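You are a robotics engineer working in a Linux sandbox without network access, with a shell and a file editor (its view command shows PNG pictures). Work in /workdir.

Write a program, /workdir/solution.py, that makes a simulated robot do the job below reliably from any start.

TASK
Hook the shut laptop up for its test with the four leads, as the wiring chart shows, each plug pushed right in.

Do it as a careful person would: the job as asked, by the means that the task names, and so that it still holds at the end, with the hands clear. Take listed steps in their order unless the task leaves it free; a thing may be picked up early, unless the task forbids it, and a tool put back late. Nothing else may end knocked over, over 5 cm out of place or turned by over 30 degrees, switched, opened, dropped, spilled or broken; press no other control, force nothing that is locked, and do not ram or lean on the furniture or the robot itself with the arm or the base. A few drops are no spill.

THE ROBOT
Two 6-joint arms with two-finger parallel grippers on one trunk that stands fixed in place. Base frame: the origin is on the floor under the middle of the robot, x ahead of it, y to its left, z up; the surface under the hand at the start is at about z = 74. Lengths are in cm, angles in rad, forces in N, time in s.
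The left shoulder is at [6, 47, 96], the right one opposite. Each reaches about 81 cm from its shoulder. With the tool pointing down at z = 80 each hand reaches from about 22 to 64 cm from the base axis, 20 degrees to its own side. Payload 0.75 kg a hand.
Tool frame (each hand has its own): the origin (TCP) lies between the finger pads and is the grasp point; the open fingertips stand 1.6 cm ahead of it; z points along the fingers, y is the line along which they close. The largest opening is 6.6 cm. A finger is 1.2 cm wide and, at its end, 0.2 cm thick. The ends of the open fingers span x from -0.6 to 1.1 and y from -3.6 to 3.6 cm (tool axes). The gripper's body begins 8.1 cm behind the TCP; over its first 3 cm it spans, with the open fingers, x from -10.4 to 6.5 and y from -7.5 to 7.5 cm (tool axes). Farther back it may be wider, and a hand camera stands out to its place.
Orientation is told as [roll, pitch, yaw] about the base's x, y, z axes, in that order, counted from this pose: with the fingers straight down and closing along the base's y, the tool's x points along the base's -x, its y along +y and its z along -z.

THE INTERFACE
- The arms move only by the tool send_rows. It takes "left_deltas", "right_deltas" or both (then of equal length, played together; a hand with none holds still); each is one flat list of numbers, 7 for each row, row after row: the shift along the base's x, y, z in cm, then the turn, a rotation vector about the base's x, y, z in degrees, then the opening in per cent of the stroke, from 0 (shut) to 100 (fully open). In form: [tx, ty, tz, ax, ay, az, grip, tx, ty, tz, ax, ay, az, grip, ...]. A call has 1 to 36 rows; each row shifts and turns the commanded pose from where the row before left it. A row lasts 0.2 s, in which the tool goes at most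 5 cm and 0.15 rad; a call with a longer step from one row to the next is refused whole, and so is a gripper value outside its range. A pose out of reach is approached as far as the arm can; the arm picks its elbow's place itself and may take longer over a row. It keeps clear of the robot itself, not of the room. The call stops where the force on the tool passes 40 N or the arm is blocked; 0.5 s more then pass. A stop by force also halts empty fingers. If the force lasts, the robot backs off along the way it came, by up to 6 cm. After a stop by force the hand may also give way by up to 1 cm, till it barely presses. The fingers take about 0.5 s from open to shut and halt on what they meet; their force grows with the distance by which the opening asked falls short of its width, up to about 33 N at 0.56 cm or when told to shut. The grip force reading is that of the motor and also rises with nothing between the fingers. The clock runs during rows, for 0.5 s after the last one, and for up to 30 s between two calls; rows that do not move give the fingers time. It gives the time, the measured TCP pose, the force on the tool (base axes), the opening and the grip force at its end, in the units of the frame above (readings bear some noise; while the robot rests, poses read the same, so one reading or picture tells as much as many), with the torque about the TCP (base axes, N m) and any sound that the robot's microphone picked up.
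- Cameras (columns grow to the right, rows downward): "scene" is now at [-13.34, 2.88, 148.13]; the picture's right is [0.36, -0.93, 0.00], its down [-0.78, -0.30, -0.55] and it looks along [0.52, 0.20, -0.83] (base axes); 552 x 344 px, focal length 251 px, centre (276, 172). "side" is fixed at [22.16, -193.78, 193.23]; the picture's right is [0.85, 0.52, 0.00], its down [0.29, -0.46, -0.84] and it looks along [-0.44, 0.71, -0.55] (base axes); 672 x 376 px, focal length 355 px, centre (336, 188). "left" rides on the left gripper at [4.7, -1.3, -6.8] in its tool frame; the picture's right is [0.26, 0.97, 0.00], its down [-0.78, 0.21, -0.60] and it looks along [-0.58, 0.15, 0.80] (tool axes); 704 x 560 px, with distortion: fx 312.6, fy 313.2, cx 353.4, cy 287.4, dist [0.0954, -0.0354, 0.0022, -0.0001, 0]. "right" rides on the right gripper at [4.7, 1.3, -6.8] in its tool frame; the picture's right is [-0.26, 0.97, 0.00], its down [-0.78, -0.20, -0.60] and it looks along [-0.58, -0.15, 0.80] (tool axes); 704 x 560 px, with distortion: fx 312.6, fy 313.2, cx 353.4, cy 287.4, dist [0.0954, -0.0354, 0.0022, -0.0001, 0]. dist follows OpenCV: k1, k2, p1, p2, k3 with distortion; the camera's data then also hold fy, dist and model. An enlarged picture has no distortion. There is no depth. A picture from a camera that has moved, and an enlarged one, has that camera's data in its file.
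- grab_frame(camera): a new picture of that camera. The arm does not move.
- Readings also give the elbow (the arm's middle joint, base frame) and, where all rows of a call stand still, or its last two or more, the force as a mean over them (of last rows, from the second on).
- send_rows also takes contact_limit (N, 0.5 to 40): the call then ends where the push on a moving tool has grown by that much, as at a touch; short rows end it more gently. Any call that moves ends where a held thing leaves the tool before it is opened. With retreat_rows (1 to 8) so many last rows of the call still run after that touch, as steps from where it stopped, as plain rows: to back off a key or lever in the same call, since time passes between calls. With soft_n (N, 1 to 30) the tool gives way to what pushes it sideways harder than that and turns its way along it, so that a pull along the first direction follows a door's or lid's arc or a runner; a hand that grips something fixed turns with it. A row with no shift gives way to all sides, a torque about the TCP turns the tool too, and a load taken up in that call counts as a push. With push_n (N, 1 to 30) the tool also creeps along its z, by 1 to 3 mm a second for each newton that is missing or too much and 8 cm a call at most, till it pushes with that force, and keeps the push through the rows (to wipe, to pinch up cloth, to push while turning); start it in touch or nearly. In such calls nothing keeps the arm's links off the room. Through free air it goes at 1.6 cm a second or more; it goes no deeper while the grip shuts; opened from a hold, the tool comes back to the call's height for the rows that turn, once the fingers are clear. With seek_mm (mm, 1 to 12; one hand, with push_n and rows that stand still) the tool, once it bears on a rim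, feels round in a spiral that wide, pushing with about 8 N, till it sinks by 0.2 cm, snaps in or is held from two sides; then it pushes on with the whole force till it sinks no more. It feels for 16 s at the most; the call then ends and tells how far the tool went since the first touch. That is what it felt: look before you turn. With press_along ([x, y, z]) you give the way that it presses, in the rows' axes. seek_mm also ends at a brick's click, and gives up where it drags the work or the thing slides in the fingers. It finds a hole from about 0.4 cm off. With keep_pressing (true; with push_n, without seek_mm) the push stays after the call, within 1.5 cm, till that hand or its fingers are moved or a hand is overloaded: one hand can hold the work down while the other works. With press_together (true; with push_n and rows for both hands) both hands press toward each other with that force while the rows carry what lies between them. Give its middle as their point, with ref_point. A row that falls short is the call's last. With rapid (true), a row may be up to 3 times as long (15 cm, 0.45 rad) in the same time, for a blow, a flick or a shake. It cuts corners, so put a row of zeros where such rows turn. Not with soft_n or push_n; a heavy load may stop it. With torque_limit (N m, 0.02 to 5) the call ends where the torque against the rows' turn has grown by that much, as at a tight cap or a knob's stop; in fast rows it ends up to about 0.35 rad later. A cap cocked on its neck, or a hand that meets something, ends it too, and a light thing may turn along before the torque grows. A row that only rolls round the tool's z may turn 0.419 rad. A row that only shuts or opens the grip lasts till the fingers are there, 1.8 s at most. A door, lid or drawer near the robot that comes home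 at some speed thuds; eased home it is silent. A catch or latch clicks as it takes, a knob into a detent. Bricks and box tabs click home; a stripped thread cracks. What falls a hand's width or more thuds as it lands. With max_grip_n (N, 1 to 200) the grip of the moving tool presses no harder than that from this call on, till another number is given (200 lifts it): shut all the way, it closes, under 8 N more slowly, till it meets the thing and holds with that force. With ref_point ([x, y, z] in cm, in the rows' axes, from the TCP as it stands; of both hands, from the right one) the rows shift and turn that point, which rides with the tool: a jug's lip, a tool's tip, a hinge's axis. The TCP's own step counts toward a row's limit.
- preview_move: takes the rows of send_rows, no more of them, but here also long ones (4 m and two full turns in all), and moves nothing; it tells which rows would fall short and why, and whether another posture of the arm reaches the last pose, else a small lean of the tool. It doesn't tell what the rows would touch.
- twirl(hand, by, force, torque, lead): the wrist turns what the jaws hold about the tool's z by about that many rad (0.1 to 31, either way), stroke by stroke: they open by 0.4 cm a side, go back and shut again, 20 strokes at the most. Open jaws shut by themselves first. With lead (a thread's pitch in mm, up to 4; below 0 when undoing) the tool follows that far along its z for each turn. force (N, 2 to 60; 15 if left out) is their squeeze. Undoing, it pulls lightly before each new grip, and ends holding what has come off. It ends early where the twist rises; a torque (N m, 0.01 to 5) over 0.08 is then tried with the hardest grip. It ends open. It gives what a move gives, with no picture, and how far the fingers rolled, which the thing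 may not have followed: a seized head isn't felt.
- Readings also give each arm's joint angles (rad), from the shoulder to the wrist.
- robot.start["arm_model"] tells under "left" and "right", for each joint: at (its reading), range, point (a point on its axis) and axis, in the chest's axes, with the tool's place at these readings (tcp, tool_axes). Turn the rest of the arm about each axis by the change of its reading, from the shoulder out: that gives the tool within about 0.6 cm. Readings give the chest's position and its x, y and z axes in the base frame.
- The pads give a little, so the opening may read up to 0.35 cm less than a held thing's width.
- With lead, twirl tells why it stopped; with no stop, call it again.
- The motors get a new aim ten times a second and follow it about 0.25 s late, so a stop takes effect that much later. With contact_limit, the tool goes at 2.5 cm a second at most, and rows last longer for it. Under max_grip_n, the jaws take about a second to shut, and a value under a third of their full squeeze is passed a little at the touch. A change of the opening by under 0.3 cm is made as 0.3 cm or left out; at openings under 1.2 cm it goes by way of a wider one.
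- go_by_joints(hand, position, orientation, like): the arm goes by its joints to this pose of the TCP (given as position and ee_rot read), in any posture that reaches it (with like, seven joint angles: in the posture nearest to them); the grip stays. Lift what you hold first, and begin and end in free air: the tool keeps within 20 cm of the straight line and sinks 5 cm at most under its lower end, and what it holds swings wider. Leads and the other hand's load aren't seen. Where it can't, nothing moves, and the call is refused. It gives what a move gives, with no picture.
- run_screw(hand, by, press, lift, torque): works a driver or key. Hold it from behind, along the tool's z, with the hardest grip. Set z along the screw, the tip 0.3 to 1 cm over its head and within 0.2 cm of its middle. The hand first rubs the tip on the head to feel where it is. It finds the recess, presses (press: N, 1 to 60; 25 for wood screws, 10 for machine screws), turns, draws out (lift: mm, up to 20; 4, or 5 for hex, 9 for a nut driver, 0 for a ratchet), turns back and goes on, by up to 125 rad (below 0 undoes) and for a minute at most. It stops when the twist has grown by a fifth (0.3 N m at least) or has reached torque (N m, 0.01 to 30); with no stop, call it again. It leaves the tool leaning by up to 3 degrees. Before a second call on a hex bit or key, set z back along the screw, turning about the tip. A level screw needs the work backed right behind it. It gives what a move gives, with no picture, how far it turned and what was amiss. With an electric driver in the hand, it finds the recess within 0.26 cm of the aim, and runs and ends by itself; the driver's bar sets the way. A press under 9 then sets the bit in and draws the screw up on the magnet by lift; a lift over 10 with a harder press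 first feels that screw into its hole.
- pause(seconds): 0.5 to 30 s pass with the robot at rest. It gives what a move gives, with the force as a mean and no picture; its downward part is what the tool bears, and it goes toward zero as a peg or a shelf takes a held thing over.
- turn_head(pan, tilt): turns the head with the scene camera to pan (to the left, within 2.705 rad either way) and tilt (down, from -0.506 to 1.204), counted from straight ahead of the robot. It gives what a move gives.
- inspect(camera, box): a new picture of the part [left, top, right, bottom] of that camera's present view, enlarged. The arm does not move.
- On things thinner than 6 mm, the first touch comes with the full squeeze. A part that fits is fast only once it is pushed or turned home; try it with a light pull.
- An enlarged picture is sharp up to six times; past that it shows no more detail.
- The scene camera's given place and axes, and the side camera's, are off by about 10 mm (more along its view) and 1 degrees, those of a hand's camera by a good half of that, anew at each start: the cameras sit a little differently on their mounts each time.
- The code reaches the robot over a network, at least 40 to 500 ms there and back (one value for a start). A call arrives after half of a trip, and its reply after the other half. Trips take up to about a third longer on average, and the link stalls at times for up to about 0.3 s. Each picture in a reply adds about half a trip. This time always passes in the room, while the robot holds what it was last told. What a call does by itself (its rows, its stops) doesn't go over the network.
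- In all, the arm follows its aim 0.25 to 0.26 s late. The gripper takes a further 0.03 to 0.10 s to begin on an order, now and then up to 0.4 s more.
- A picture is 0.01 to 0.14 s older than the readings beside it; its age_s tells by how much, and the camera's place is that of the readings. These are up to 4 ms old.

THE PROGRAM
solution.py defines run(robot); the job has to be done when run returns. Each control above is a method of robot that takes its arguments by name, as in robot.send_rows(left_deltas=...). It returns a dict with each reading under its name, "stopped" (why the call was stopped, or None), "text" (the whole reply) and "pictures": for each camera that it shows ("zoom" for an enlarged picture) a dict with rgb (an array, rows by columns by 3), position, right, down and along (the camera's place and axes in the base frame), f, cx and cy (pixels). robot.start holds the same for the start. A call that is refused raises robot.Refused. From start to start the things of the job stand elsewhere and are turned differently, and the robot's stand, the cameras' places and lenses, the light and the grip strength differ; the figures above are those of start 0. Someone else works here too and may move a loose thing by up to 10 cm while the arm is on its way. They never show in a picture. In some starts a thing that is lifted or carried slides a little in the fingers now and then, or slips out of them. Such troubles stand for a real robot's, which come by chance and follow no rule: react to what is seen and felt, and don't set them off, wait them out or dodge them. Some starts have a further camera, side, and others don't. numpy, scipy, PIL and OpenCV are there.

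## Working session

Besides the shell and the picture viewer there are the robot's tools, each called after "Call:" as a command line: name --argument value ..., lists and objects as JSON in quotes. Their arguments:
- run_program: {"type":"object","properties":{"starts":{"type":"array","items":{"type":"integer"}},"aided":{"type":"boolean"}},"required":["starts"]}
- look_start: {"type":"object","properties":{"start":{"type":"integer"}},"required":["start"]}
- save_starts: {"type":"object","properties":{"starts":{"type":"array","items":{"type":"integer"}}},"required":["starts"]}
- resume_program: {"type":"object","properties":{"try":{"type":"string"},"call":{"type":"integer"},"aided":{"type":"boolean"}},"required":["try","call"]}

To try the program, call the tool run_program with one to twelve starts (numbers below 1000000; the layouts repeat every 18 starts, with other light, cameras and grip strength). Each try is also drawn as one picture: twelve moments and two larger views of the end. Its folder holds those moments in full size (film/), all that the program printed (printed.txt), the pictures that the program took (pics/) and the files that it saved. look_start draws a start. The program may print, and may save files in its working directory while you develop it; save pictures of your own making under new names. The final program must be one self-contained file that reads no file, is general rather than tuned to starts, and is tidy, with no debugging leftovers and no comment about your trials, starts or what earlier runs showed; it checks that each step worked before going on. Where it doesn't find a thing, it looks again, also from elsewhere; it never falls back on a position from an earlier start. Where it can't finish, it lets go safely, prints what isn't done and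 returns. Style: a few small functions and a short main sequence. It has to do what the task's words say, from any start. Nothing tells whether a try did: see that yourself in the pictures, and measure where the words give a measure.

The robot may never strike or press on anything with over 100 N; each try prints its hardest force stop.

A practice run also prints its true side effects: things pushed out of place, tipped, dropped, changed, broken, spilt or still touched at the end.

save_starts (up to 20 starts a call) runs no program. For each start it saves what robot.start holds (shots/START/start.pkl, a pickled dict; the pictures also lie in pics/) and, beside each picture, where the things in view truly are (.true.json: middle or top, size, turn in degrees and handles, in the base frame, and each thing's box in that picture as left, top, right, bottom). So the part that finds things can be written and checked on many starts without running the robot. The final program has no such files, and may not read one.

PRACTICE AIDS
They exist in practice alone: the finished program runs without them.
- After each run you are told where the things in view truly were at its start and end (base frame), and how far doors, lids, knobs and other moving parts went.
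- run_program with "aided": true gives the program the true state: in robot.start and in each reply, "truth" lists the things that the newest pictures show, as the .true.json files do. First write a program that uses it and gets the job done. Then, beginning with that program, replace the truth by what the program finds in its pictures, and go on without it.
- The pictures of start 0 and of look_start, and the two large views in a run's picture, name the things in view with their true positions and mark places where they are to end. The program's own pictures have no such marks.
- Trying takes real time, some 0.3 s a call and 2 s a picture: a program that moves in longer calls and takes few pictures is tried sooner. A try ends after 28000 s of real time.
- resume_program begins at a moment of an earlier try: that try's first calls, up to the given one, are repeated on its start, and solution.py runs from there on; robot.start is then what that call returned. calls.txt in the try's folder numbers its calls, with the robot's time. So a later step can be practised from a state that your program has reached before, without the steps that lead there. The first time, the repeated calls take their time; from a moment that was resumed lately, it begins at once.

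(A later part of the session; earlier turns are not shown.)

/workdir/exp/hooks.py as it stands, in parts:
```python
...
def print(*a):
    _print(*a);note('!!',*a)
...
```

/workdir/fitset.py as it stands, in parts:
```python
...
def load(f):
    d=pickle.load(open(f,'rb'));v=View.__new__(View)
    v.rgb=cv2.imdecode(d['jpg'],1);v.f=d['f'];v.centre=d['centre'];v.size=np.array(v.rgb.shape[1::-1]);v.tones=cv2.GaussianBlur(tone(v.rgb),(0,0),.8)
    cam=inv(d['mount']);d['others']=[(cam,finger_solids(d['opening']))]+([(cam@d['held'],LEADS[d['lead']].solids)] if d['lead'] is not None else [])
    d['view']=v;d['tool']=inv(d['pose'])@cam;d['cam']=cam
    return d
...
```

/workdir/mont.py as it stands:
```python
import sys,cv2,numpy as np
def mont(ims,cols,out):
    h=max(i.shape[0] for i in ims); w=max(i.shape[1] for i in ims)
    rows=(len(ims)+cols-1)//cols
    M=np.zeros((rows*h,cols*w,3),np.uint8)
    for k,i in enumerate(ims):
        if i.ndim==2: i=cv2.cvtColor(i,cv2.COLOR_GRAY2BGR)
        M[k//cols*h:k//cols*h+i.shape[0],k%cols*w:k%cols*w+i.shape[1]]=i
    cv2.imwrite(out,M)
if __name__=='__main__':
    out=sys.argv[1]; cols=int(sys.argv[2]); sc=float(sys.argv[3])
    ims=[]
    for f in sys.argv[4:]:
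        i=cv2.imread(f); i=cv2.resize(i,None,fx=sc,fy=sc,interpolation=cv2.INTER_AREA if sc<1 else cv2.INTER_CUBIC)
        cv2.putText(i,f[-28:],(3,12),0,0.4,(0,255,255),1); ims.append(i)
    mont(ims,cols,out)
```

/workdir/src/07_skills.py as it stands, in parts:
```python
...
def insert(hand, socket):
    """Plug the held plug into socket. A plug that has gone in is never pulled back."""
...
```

View /workdir/v/fin_a.png

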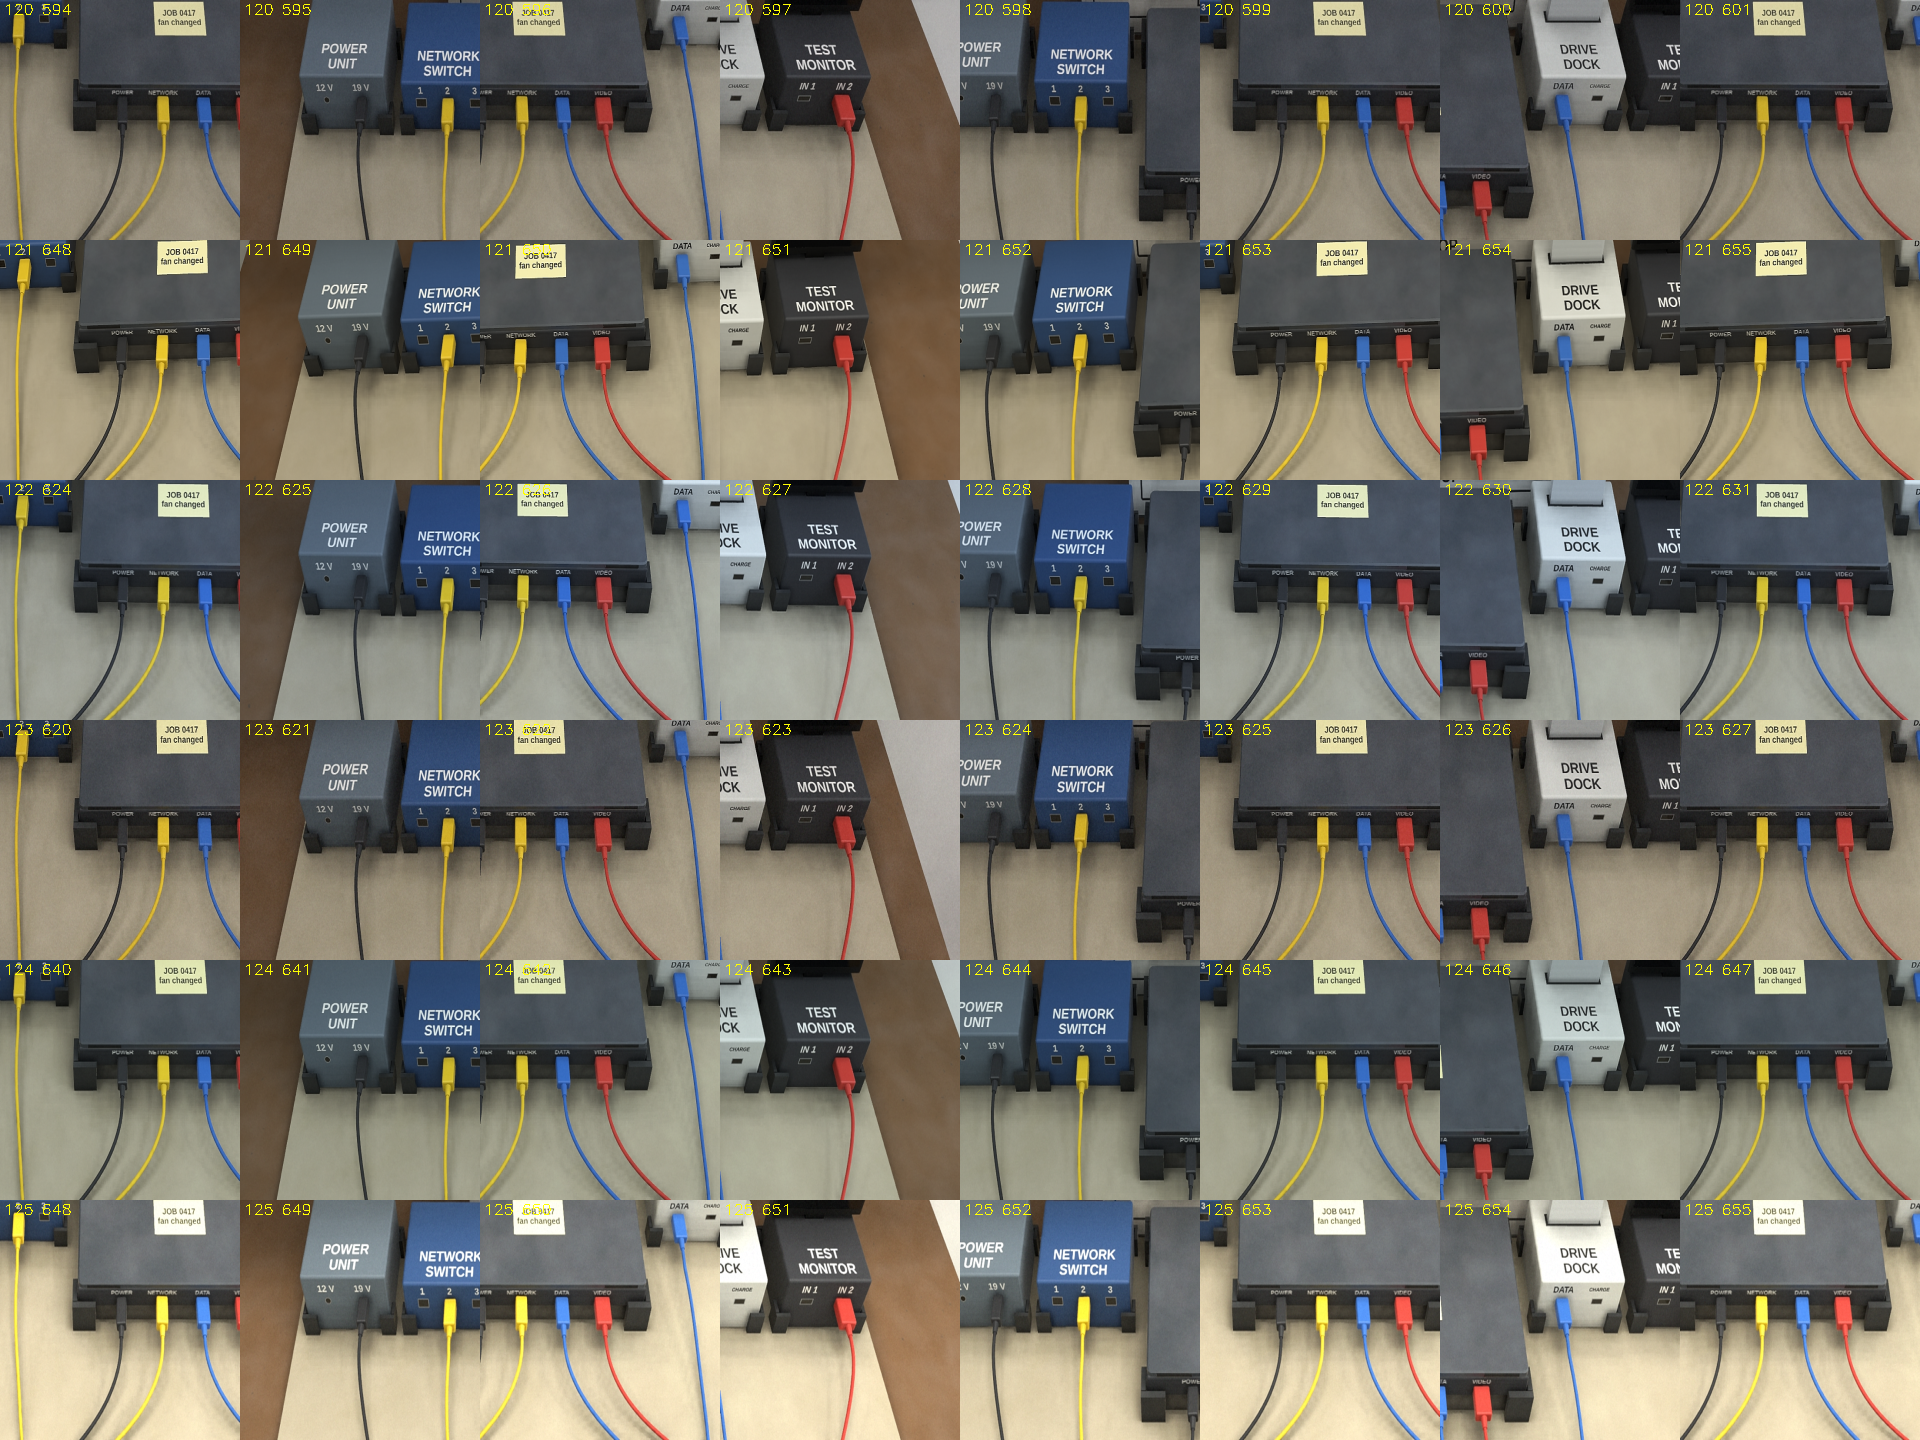

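View /workdir/v/fin_b.png

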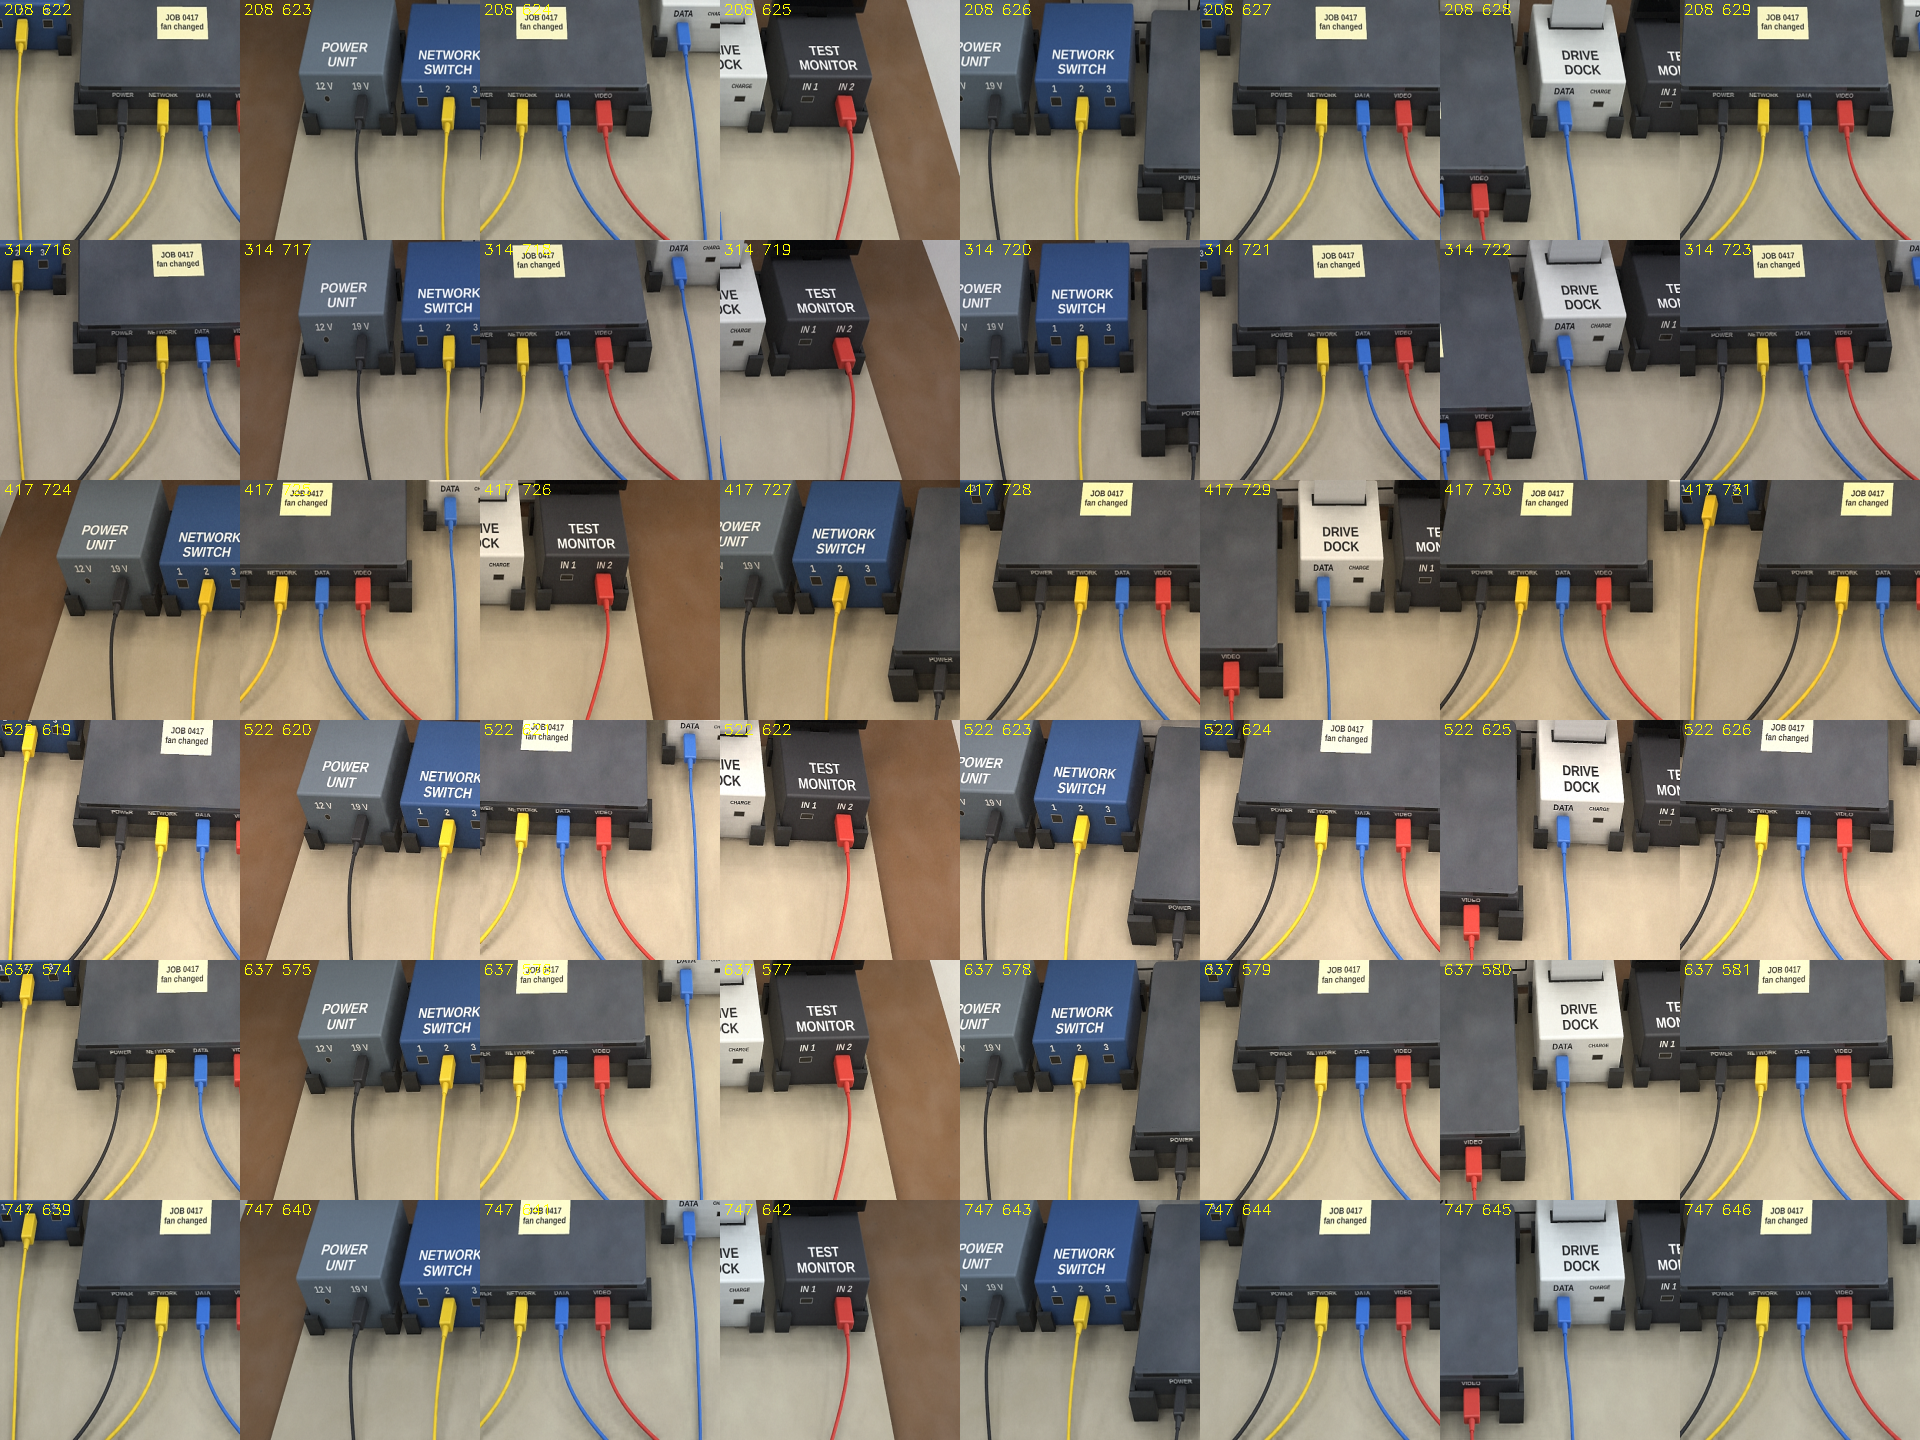

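```bash
cd /workdir && python3 - <<'E'
import glob,cv2,numpy as np,sys,json
sys.path.insert(0,'/workdir')
from mont import mont
ims=[]
for s in [120,121,122,123,124,125,208,314,417,522,637,747]:
    f=sorted(glob.glob(f'runs/034_start{s}/film/11_*.png'))[0]
    i=cv2.imread(f); h,w=i.shape[:2]
    c=i[int(h*.15):int(h*.72),int(w*.28):int(w*.80)]
    c=cv2.resize(c,(640,int(640*c.shape[0]/c.shape[1])),interpolation=cv2.INTER_CUBIC)
    cv2.putText(c,str(s),(3,18),0,0.7,(0,0,255),2); ims.append(c)
print(h,w)
mont(ims,3,'v/charts.png')
E
grep -n "turn_head" runs/034_start417/calls.txt | cut -c1-140; echo; sed -n 1,12p runs/034_start417/calls.txt | cut -c1-200
```

```text
400 640
3:3 9.5 s turn_head
31:31 50.0 s turn_head
104:104 115.6 s turn_head
169:169 178.5 s turn_head
196:196 218.7 s turn_head
261:261 277.5 s turn_head
325:325 336.1 s turn_head
398:398 396.3 s turn_head
466:466 458.1 s turn_head
530:530 520.0 s turn_head
559:559 563.1 s turn_head
629:629 625.8 s turn_head
639:639 633.1 s turn_head
679:679 668.5 s turn_head

1 3.0 s send_rows
2 8.2 s send_rows
3 9.5 s turn_head
4 9.5 s grab_frame
5 14.2 s send_rows
6 15.2 s send_rows
7 16.5 s send_rows
8 16.6 s grab_frame
9 18.4 s send_rows
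10 18.4 s grab_frame
11 20.2 s send_rows
12 20.3 s grab_frame
```

```bash
cd /workdir && grep -n "^def \|^class \|    def " solution.py && sed -n 1085,1246p solution.py
```

```text
20:class Trouble(Exception):
24:def attempt(step, *arguments):
34:def frame(position=(0, 0, 0), rotation=np.eye(3)):
40:def turn(vector):
44:def apply(pose, points):
48:def gap(goal, pose):
54:def moved(pose, step):
58:def median_pose(poses):
62:def raised(pose, height):
66:def heading(pose):
70:def level(position, direction=0.0):
74:def unit(vectors):
83:def tone(rgb):
87:class Solid:
90:    def __init__(self, corners, colour, weight=1.0, spacing=0.25):
107:    def outline(self, eye):
118:    def heights(self, points):
122:    def reach(self, eye, rays):
131:def box(xs, ys, zs, radius=0.0):
142:def section(x, width, height, y=0.0, z=0.0):
155:class View:
158:    def __init__(self, picture):
171:    def pixels(self, points):
174:    def tones_at(self, pixels):
177:    def shows(self, points, border=2):
182:def visible_edges(view, pose, solids, others=()):
210:def find_steps(view, pose, edges, span):
230:def shifted(pose, step, pivot):
236:def edge_equations(view, pose, edges, span, pivot):
246:def refine(view, guess, edges, doubt, pivot, spans, step):
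261:def agreement(view, pose, edges):
270:def rough_steps(view, guess, edges, doubt, pivot, blur, count=6000, keep=6):
286:def fit(view, guess, solids, doubt, pivot=np.zeros(3), others=(), search=0, span=1.0):
306:def spread(*deviations):
320:class Lead:
323:    def __init__(self, name, colour, body, tip, mouth):
328:    def plug_at(self, pose):
346:class Socket:
347:    def __init__(self, name, lead, x, y, z):
364:def brackets(xs, ys, length, thickness, height):
372:def device_solids(y, width, height, colour):
397:def finger_solids(opening):
404:def finger_points(opening):
418:def rough_board(view):
431:def colour_map(view, board, blocks):
454:def thick_spots(mask):
465:def likeness(mask, lead, pose):
467:    def cover(xs, ys, pick):
477:def plugs_in(view, board, lead, colours):
492:class Bench:
495:    def __init__(self, robot):
499:    def solids(self):
502:    def look(self):
518:    def zoom(self, point, width):
528:    def plug_in(self, socket):
538:    def survey(self):
542:    def loose_plugs(self, lead, sights):
556:    def clutter_at(self, pose):
573:class Chain:
576:    def __init__(self, start, side):
583:    def forward(self, angles):
593:    def solve(self, goal, angles):
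604:    def posture(self, goal):
615:class Arm:
618:    def __init__(self, robot, side):
624:    def read(self, reply):
629:    def restart_aim(self):
634:    def rows_to(self, aim, speed):
642:    def send(self, aims, speed=10.0, rest=0):
655:    def step_to(self, goal, speed=10.0):
663:    def sweep(self, goals, speed):
684:    def press(self, goal, force, point=np.zeros(3), rock=0.0):
700:    def learn_lag(self, change, way):
714:    def set_opening(self, opening):
730:def tool_pose(position, lean=0.0, direction=0.0):
735:class Offsets:
743:    def __init__(self):
747:    def predict(self, told, jacobian):
755:    def learn(self, told, jacobian, error, doubt):
763:class Hand(Arm):
766:    def __init__(self, robot, side, bench):
773:    def state(self, there=None):
779:    def error(self):
783:    def tool(self):
787:    def plug(self):
790:    def told(self, goal):
794:    def told_far(self, goal):
799:    def ease(self, goal, opening):
807:    def go(self, goal, within=np.inf, speed=8.0):
814:    def travel(self, *goals):
818:    def park(self):
823:    def picture(self):
830:    def close_up(self):
833:    def tour(self, places):
841:    def find_mount(self):
853:    def calibrate(self):
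861:    def locate(self, least_match=0.45):
877:    def survey(self):
886:    def spot(self, lead, guess, doubt, view=None, search=0):
902:    def held_plug(self):
908:    def see_plug(self, doubt, search=0):
923:def grasp(lead, lean):
930:def ease_of(way, lead, *poses):
936:def best_way(ways, lead, *poses):
941:def ways_into(socket, hands):
948:def relay_place(hand, hands, socket):
954:    def merit(place, own):
969:def hover(hand, lead, pose, choice):
977:def come_closer(hand, lead, pose, goal):
982:def pick(hand, lead, pose, choice):
994:def carry(hand, goal):
1005:def let_go(hand):
1010:def put_down(hand, place):
1019:def short_of(socket, distance):
1024:def tip_gap(socket, plug):
1029:def is_in(socket, plug):
1034:def standing_out(socket, plug):
1040:def is_home(socket, plug):
1044:def can_insert(hand, socket):
1048:def line_up(hand, socket):
1057:def push(hand, socket, force, advance=0.3, rock=0.0):
1066:def slide_in(hand, socket):
1081:def push_home(hand, socket):
1096:def release(hand, socket):
1109:def insert(hand, socket):
1133:def lay_aside(hand, socket):
1141:def clear(hand, socket):
1150:def seat(hands, socket, pose):
1165:def choose_plug(hands, socket, poses):
1177:def fetch_and_plug(hands, socket, poses):
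1194:def one_go(bench, hands, socket, lookouts):
1204:def connect(bench, hands, socket):
1209:def check(bench, slack):
1217:def set_up(bench, hands):
1228:def hook_up(bench, hands, sockets):
1239:def run(robot):
    down, snapped = 1.0, False
    for force in (8, 14, 20, 25, 26, 29, 32, 36):
        tight = force > 25 and not is_home(socket, hand.plug)
        miss = push(hand, socket, force * X - down * Z, rock=1.5 * DEG * tight)
        down += 3 * (miss[2] < -0.12)
        snapped |= "snap" in str(hand.reply.get("heard"))
        if is_home(socket, hand.plug) and (snapped or force >= 29) or miss[0] > -0.15:
            break
    hand.press(hand.pose, 3 * hand.bench.board[:3, 0])


def release(hand, socket):
    """Let go of the plug in socket, and see that it stays home."""
    pose = hand.plug
    hand.set_opening(socket.lead.width + 1.0)
    hand.held = inv(hand.tool) @ pose
    try:
        pose = hand.see_plug(spread(0.2, 0.15, 0.22, 0.02, 0.03, 0.02))
    finally:
        hand.lead = None
    if not is_home(socket, pose):
        raise Trouble(f"the plug is not home in {socket.name}")


def insert(hand, socket):
    """Plug the held plug into socket. A plug that has gone in is never pulled back."""
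    for _ in range(4):
        if not can_insert(hand, socket):
            raise Trouble(f"the {socket.lead.name} plug has shifted in the fingers")
        try:
            if not is_in(socket, hand.plug):
                line_up(hand, socket)
            if is_in(socket, hand.plug) or slide_in(hand, socket):
                push_home(hand, socket)
        except Trouble as trouble:
            print(trouble)
        if is_home(socket, hand.held_plug()):
            return release(hand, socket)
    raise Trouble(f"the plug does not go into {socket.name}")


# ---------------------------------------------------------------- the job

# The wiring chart: the two sockets of each lead. The front leads come first, so that no cable gets to lie on
# their plugs, and with their laptop ends, so that no loop is pulled tight around the board's corner.
WIRING = [("laptop POWER", "19 V"), ("laptop VIDEO", "IN 2"), ("PORT 2", "laptop NETWORK"), ("DATA", "laptop DATA")]


def lay_aside(hand, socket):
    """Lay the held plug on the board before socket."""
    if norm(tip_gap(socket, hand.plug)[:3]) < 1.5:
        hand.go(frame(-1.5 * X) @ hand.tool, 0.4, speed=3)
    x, y = hand.plug[:2, 3]
    put_down(hand, level((min(x, -9 if abs(y) < 18 else 0), y, hand.lead.height / 2), heading(hand.plug)))


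def clear(hand, socket):
    """Empty the hand and park it."""
    if hand.lead and hand.opening > 0.6 and not is_in(socket, hand.plug):
        attempt(lay_aside, hand, socket)
    if hand.lead:
        attempt(let_go, hand)
    any(attempt(hand.park) for _ in range(3))


def seat(hands, socket, pose):
    """Grip the plug that sticks in socket, and push it home."""
    way = best_way(ways_into(socket, hands), socket.lead, socket.pose)
    if not way:
        raise Trouble(f"no hand reaches {socket.name}")
    hand, choice = way[0], grasp(socket.lead, way[1])
    try:
        pose = hover(hand, socket.lead, pose, choice)
        pick(hand, socket.lead, pose, choice)
        insert(hand, socket)
        return True
    finally:
        clear(hand, socket)


def choose_plug(hands, socket, poses):
    """One of the loose plugs at poses with a hand and a grasp. Best is a grasp that also serves to plug in,
    next best a hand that can do so after a new grip."""
    lead, direct, every = socket.lead, ways_into(socket, hands), list(itertools.product(hands, LEANS))
    regrip = [way for way in every if way[0] in dict(direct)]
    for pose in sorted(poses, key=lambda pose: -pose[0, 3] * socket.pose[0, 3]):
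        way = best_way(direct, lead, pose, socket.pose) or best_way(regrip, lead, pose) or best_way(every, lead, pose)
        if way:
            return pose, way[0], grasp(lead, way[1])
    raise Trouble(f"no loose {lead.name} plug is to be seen in reach")


def fetch_and_plug(hands, socket, poses):
    """One go with a loose plug. False if it has only been passed on to where a hand can use it."""
    pose, hand, choice = choose_plug(hands, socket, poses)
    try:
        pick(hand, socket.lead, hover(hand, socket.lead, pose, choice), choice)
        if not can_insert(hand, socket):
            place = relay_place(hand, hands, socket)
            put_down(hand, place)
            return False
        carry(hand, short_of(socket, 2.3))
        hand.held_plug()
        insert(hand, socket)
        return True
    finally:
        clear(hand, socket)


def one_go(bench, hands, socket, lookouts):
    """True once a plug has been seen home in socket. lookouts search for a loose one."""
    bench.look()
    pose = bench.plug_in(socket)
    if pose is not None:
        return seat(hands, socket, pose)
    sights = [sight for lookout in lookouts for sight in lookout.survey()]
    return fetch_and_plug(hands, socket, bench.loose_plugs(socket.lead, sights))


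def connect(bench, hands, socket):
    """Some goes at socket, the last ones after a search with the hands' cameras."""
    return any(attempt(one_go, bench, hands, socket, lookouts) for lookouts in 3 * [[bench]] + 2 * [hands])


def check(bench, slack):
    """Keep as plugged only those sockets in which the head's camera sees a plug, out by less than slack."""
    bench.look()
    poses = [bench.plug_in(socket) for socket in bench.plugged]
    bench.plugged = [socket for socket, pose in zip(bench.plugged, poses)
                     if pose is not None and standing_out(socket, pose) < slack]


def set_up(bench, hands):
    """Find the board, and let each hand find out where it truly is."""
    for hand in hands:
        hand.park()
    bench.look()
    for hand in hands:
        hand.calibrate()
        hand.park()
    return True


def hook_up(bench, hands, sockets):
    """Plug in, look everything over, and go back to what is amiss."""
    for slack in (0.2, 0.35, 0.35):
        for socket in sockets:
            if socket not in bench.plugged and connect(bench, hands, socket):
                bench.plugged.append(socket)
        attempt(check, bench, slack)
        if len(bench.plugged) == len(sockets):
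            return


def run(robot):
    bench = Bench(robot)
    hands = [Hand(robot, side, bench) for side in ("left", "right")]
    sockets = [SOCKETS[name] for pair in WIRING for name in pair]
    if any(attempt(set_up, bench, hands) for _ in range(3)):
        hook_up(bench, hands, sockets)
    missing = [socket.name for socket in sockets if socket not in bench.plugged]
    print("Not done: " + ", ".join(missing) if missing else "All eight plugs are home.")
```

View /workdir/v/charts.png

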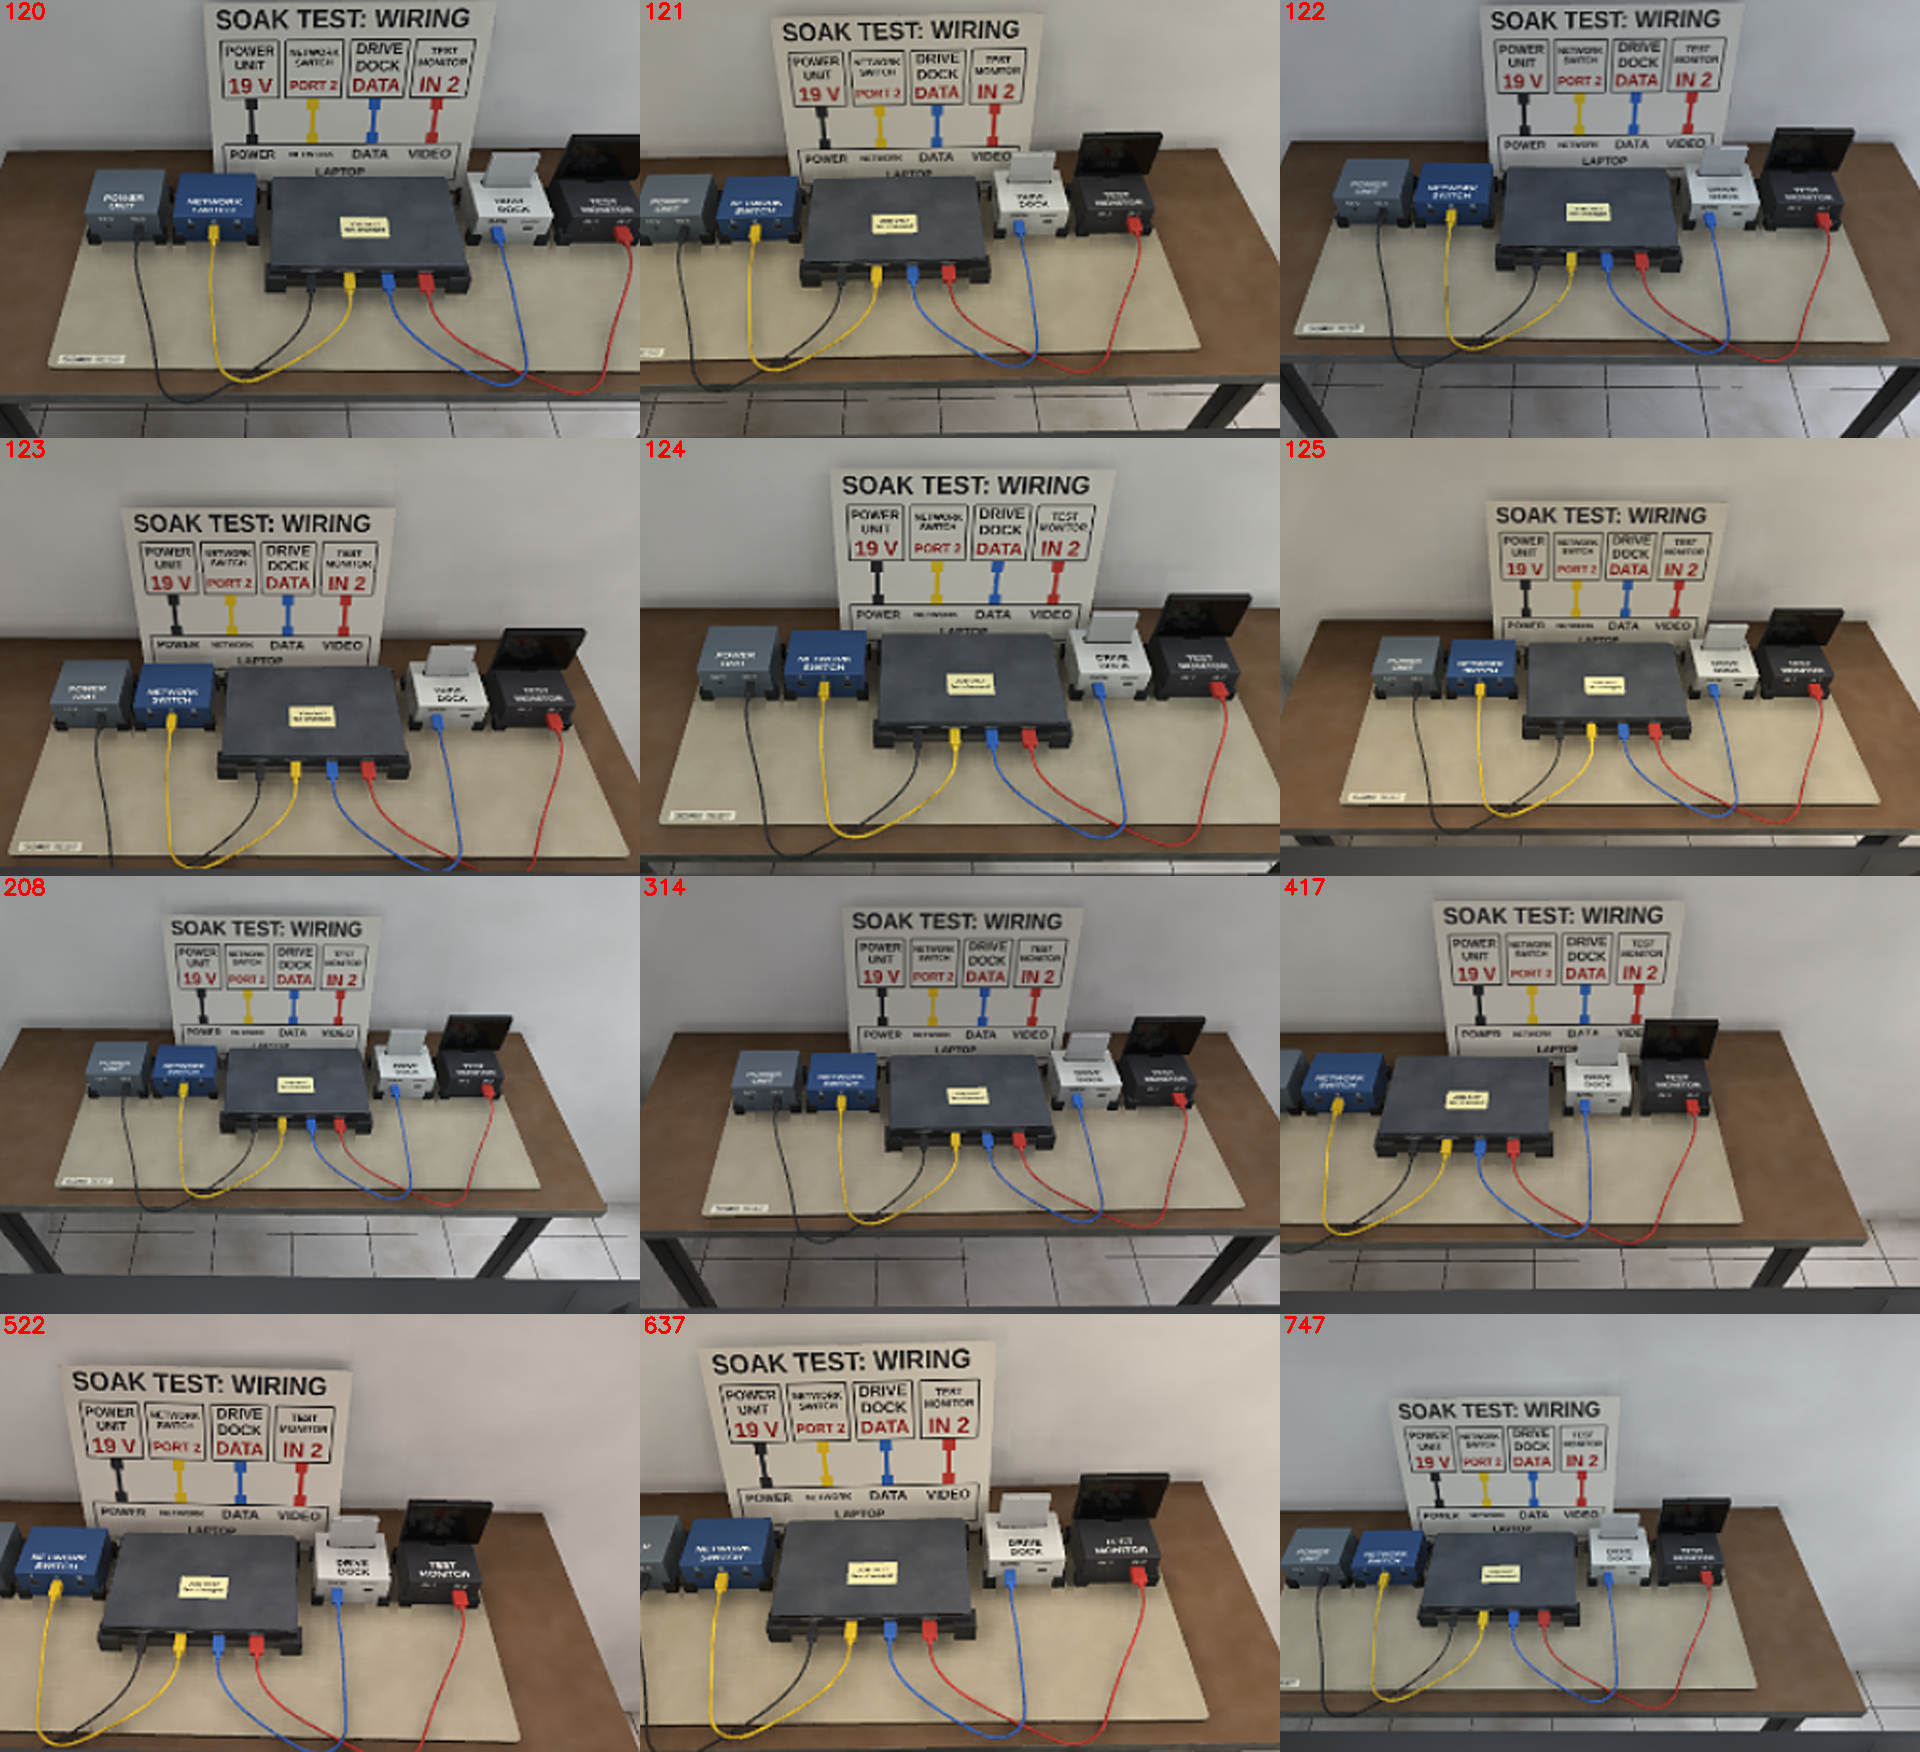

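```bash
cd /workdir && python3 - <<'E'
import glob,cv2,numpy as np,sys,json,re
sys.path.insert(0,'/workdir')
from mont import mont
def seq(s):
    fs=sorted(glob.glob(f'runs/034_start{s}/pics/*.png'),key=lambda f:int(f.split('/')[-1].split('_')[0]))
    return fs
# the last hand close-up before each scene picture
for s in [120,121,122,123,124,125,208,314,417,522,637,747]:
    fs=seq(s); out=[]
    for k,f in enumerate(fs):
        if f.endswith('_scene.png') and k>5:
            j=k-1
            while j>0 and not fs[j].endswith('_zoom.png'): j-=1
            # hand zoom?
            js=json.load(open(fs[j][:-4]+'.json'))
            im=cv2.imread(fs[j])
            if im.shape[0]!=344 and (not out or out[-1]!=fs[j]): out.append(fs[j])
    print(s,[o.split('/')[-1][:3] for o in out])
    json.dump(out,open(f'v/close_{s}.json','w'))
ims=[]
for s in [125,208,314,747,417]:
    for f in json.load(open(f'v/close_{s}.json')):
        pass
E
sed -n 620,690p runs/034_start417/calls.txt | awk '{printf "%s ", $0; if (NR%4==0) print ""}'
```

```text
120 ['032', '105', '162', '229', '306', '365', '391', '453', '527', '589']
121 ['032', '106', '177', '255', '322', '394', '459', '551', '644']
122 ['032', '112', '181', '249', '320', '387', '474', '559', '619']
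123 ['033', '131', '197', '273', '334', '391', '460', '540', '616']
124 ['033', '113', '182', '254', '323', '399', '421', '502', '577', '636']
125 ['031', '114', '185', '260', '319', '387', '420', '519', '589', '644']
208 ['033', '128', '193', '264', '318', '379', '401', '484', '555', '617']
314 ['032', '061', '149', '233', '308', '386', '460', '491', '565', '643', '712']
417 ['032', '118', '189', '213', '287', '355', '430', '501', '567', '591', '668', '719']
522 ['033', '118', '180', '263', '326', '394', '461', '528', '614']
637 ['032', '123', '179', '255', '322', '384', '445', '502', '570']
747 ['033', '110', '194', '271', '344', '418', '487', '552', '573', '635']
620 614.3 s grab_frame 621 614.7 s inspect 622 617.4 s send_rows 623 617.4 s grab_frame 
624 617.8 s inspect 625 619.6 s send_rows 626 619.7 s grab_frame 627 620.0 s inspect 
628 624.7 s send_rows 629 625.8 s turn_head 630 625.8 s grab_frame 631 626.8 s inspect 
632 627.5 s inspect 633 628.1 s inspect 634 628.8 s inspect 635 629.3 s inspect 
636 630.0 s inspect 637 630.7 s inspect 638 631.4 s inspect 639 633.1 s turn_head 
640 633.1 s grab_frame 641 634.1 s inspect 642 640.1 s send_rows 643 641.1 s send_rows 
644 641.1 s grab_frame 645 642.9 s send_rows 646 643.0 s grab_frame 647 644.2 s send_rows 
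648 644.3 s grab_frame 649 645.6 s send_rows 650 645.6 s grab_frame 651 647.3 s send_rows 
652 647.3 s grab_frame 653 647.7 s inspect 654 649.3 s send_rows 655 649.4 s grab_frame 
656 649.7 s inspect 657 651.1 s send_rows 658 651.2 s grab_frame 659 651.5 s inspect 
660 653.0 s send_rows 661 653.0 s grab_frame 662 653.3 s inspect 663 654.8 s send_rows 
664 654.8 s grab_frame 665 655.1 s inspect 666 656.4 s send_rows 667 656.4 s grab_frame 
668 656.8 s inspect 669 658.0 s send_rows 670 658.0 s grab_frame 671 658.4 s inspect 
672 660.8 s send_rows 673 660.9 s grab_frame 674 661.2 s inspect 675 663.0 s send_rows 
676 663.1 s grab_frame 677 663.4 s inspect 678 667.5 s send_rows 679 668.5 s turn_head 
680 668.6 s grab_frame 681 669.7 s inspect 682 670.3 s inspect 683 671.0 s inspect 
684 671.5 s inspect 685 672.2 s inspect 686 672.8 s inspect 687 673.5 s inspect 
688 674.1 s inspect 
```

```bash
cd /workdir && python3 - <<'E'
import glob,cv2,numpy as np,sys,json,re
sys.path.insert(0,'/workdir')
from mont import mont
def load(s,n,label):
    i=cv2.imread(f'runs/034_start{s}/pics/{n}_zoom.png'); 
    g=(255*(i/255.)**0.6).astype(np.uint8)
    g=cv2.resize(g,None,fx=0.68,fy=0.68,interpolation=cv2.INTER_AREA)
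    cv2.putText(g,f'{s} {n} {label}',(3,18),0,0.6,(0,255,255),2); return g
ims=[load(125,'185','19V'),load(208,'193','19V'),load(314,'233','19V'),load(747,'194','19V'),
     load(121,'177','19V (listed)'),load(417,'118','POWER first'),load(417,'719','POWER again'),load(121,'106','POWER (listed)')]
mont(ims,4,'v/c19.png')
# the extra round of 417
fs=sorted(glob.glob('runs/034_start417/pics/*_zoom.png'),key=lambda f:int(f.split('/')[-1].split('_')[0]))
fs=[f for f in fs if 668<int(f.split('/')[-1][:3])<724]
print([f.split('/')[-1][:3] for f in fs])
ims=[]
for f in fs:
    i=cv2.imread(f)
    if i.shape[0]==344 and f.split('/')[-1][:3] not in ('672',): continue
    g=(255*(i/255.)**0.6).astype(np.uint8); g=cv2.resize(g,(470,374),interpolation=cv2.INTER_AREA)
    cv2.putText(g,f.split('/')[-1][:3],(3,18),0,0.6,(0,255,255),2); ims.append(g)
mont(ims,4,'v/c417.png')
E
```

```text
['673', '674', '675', '676', '677', '678', '679', '680', '683', '695', '698', '701', '704', '707', '710', '713', '716', '719']
```

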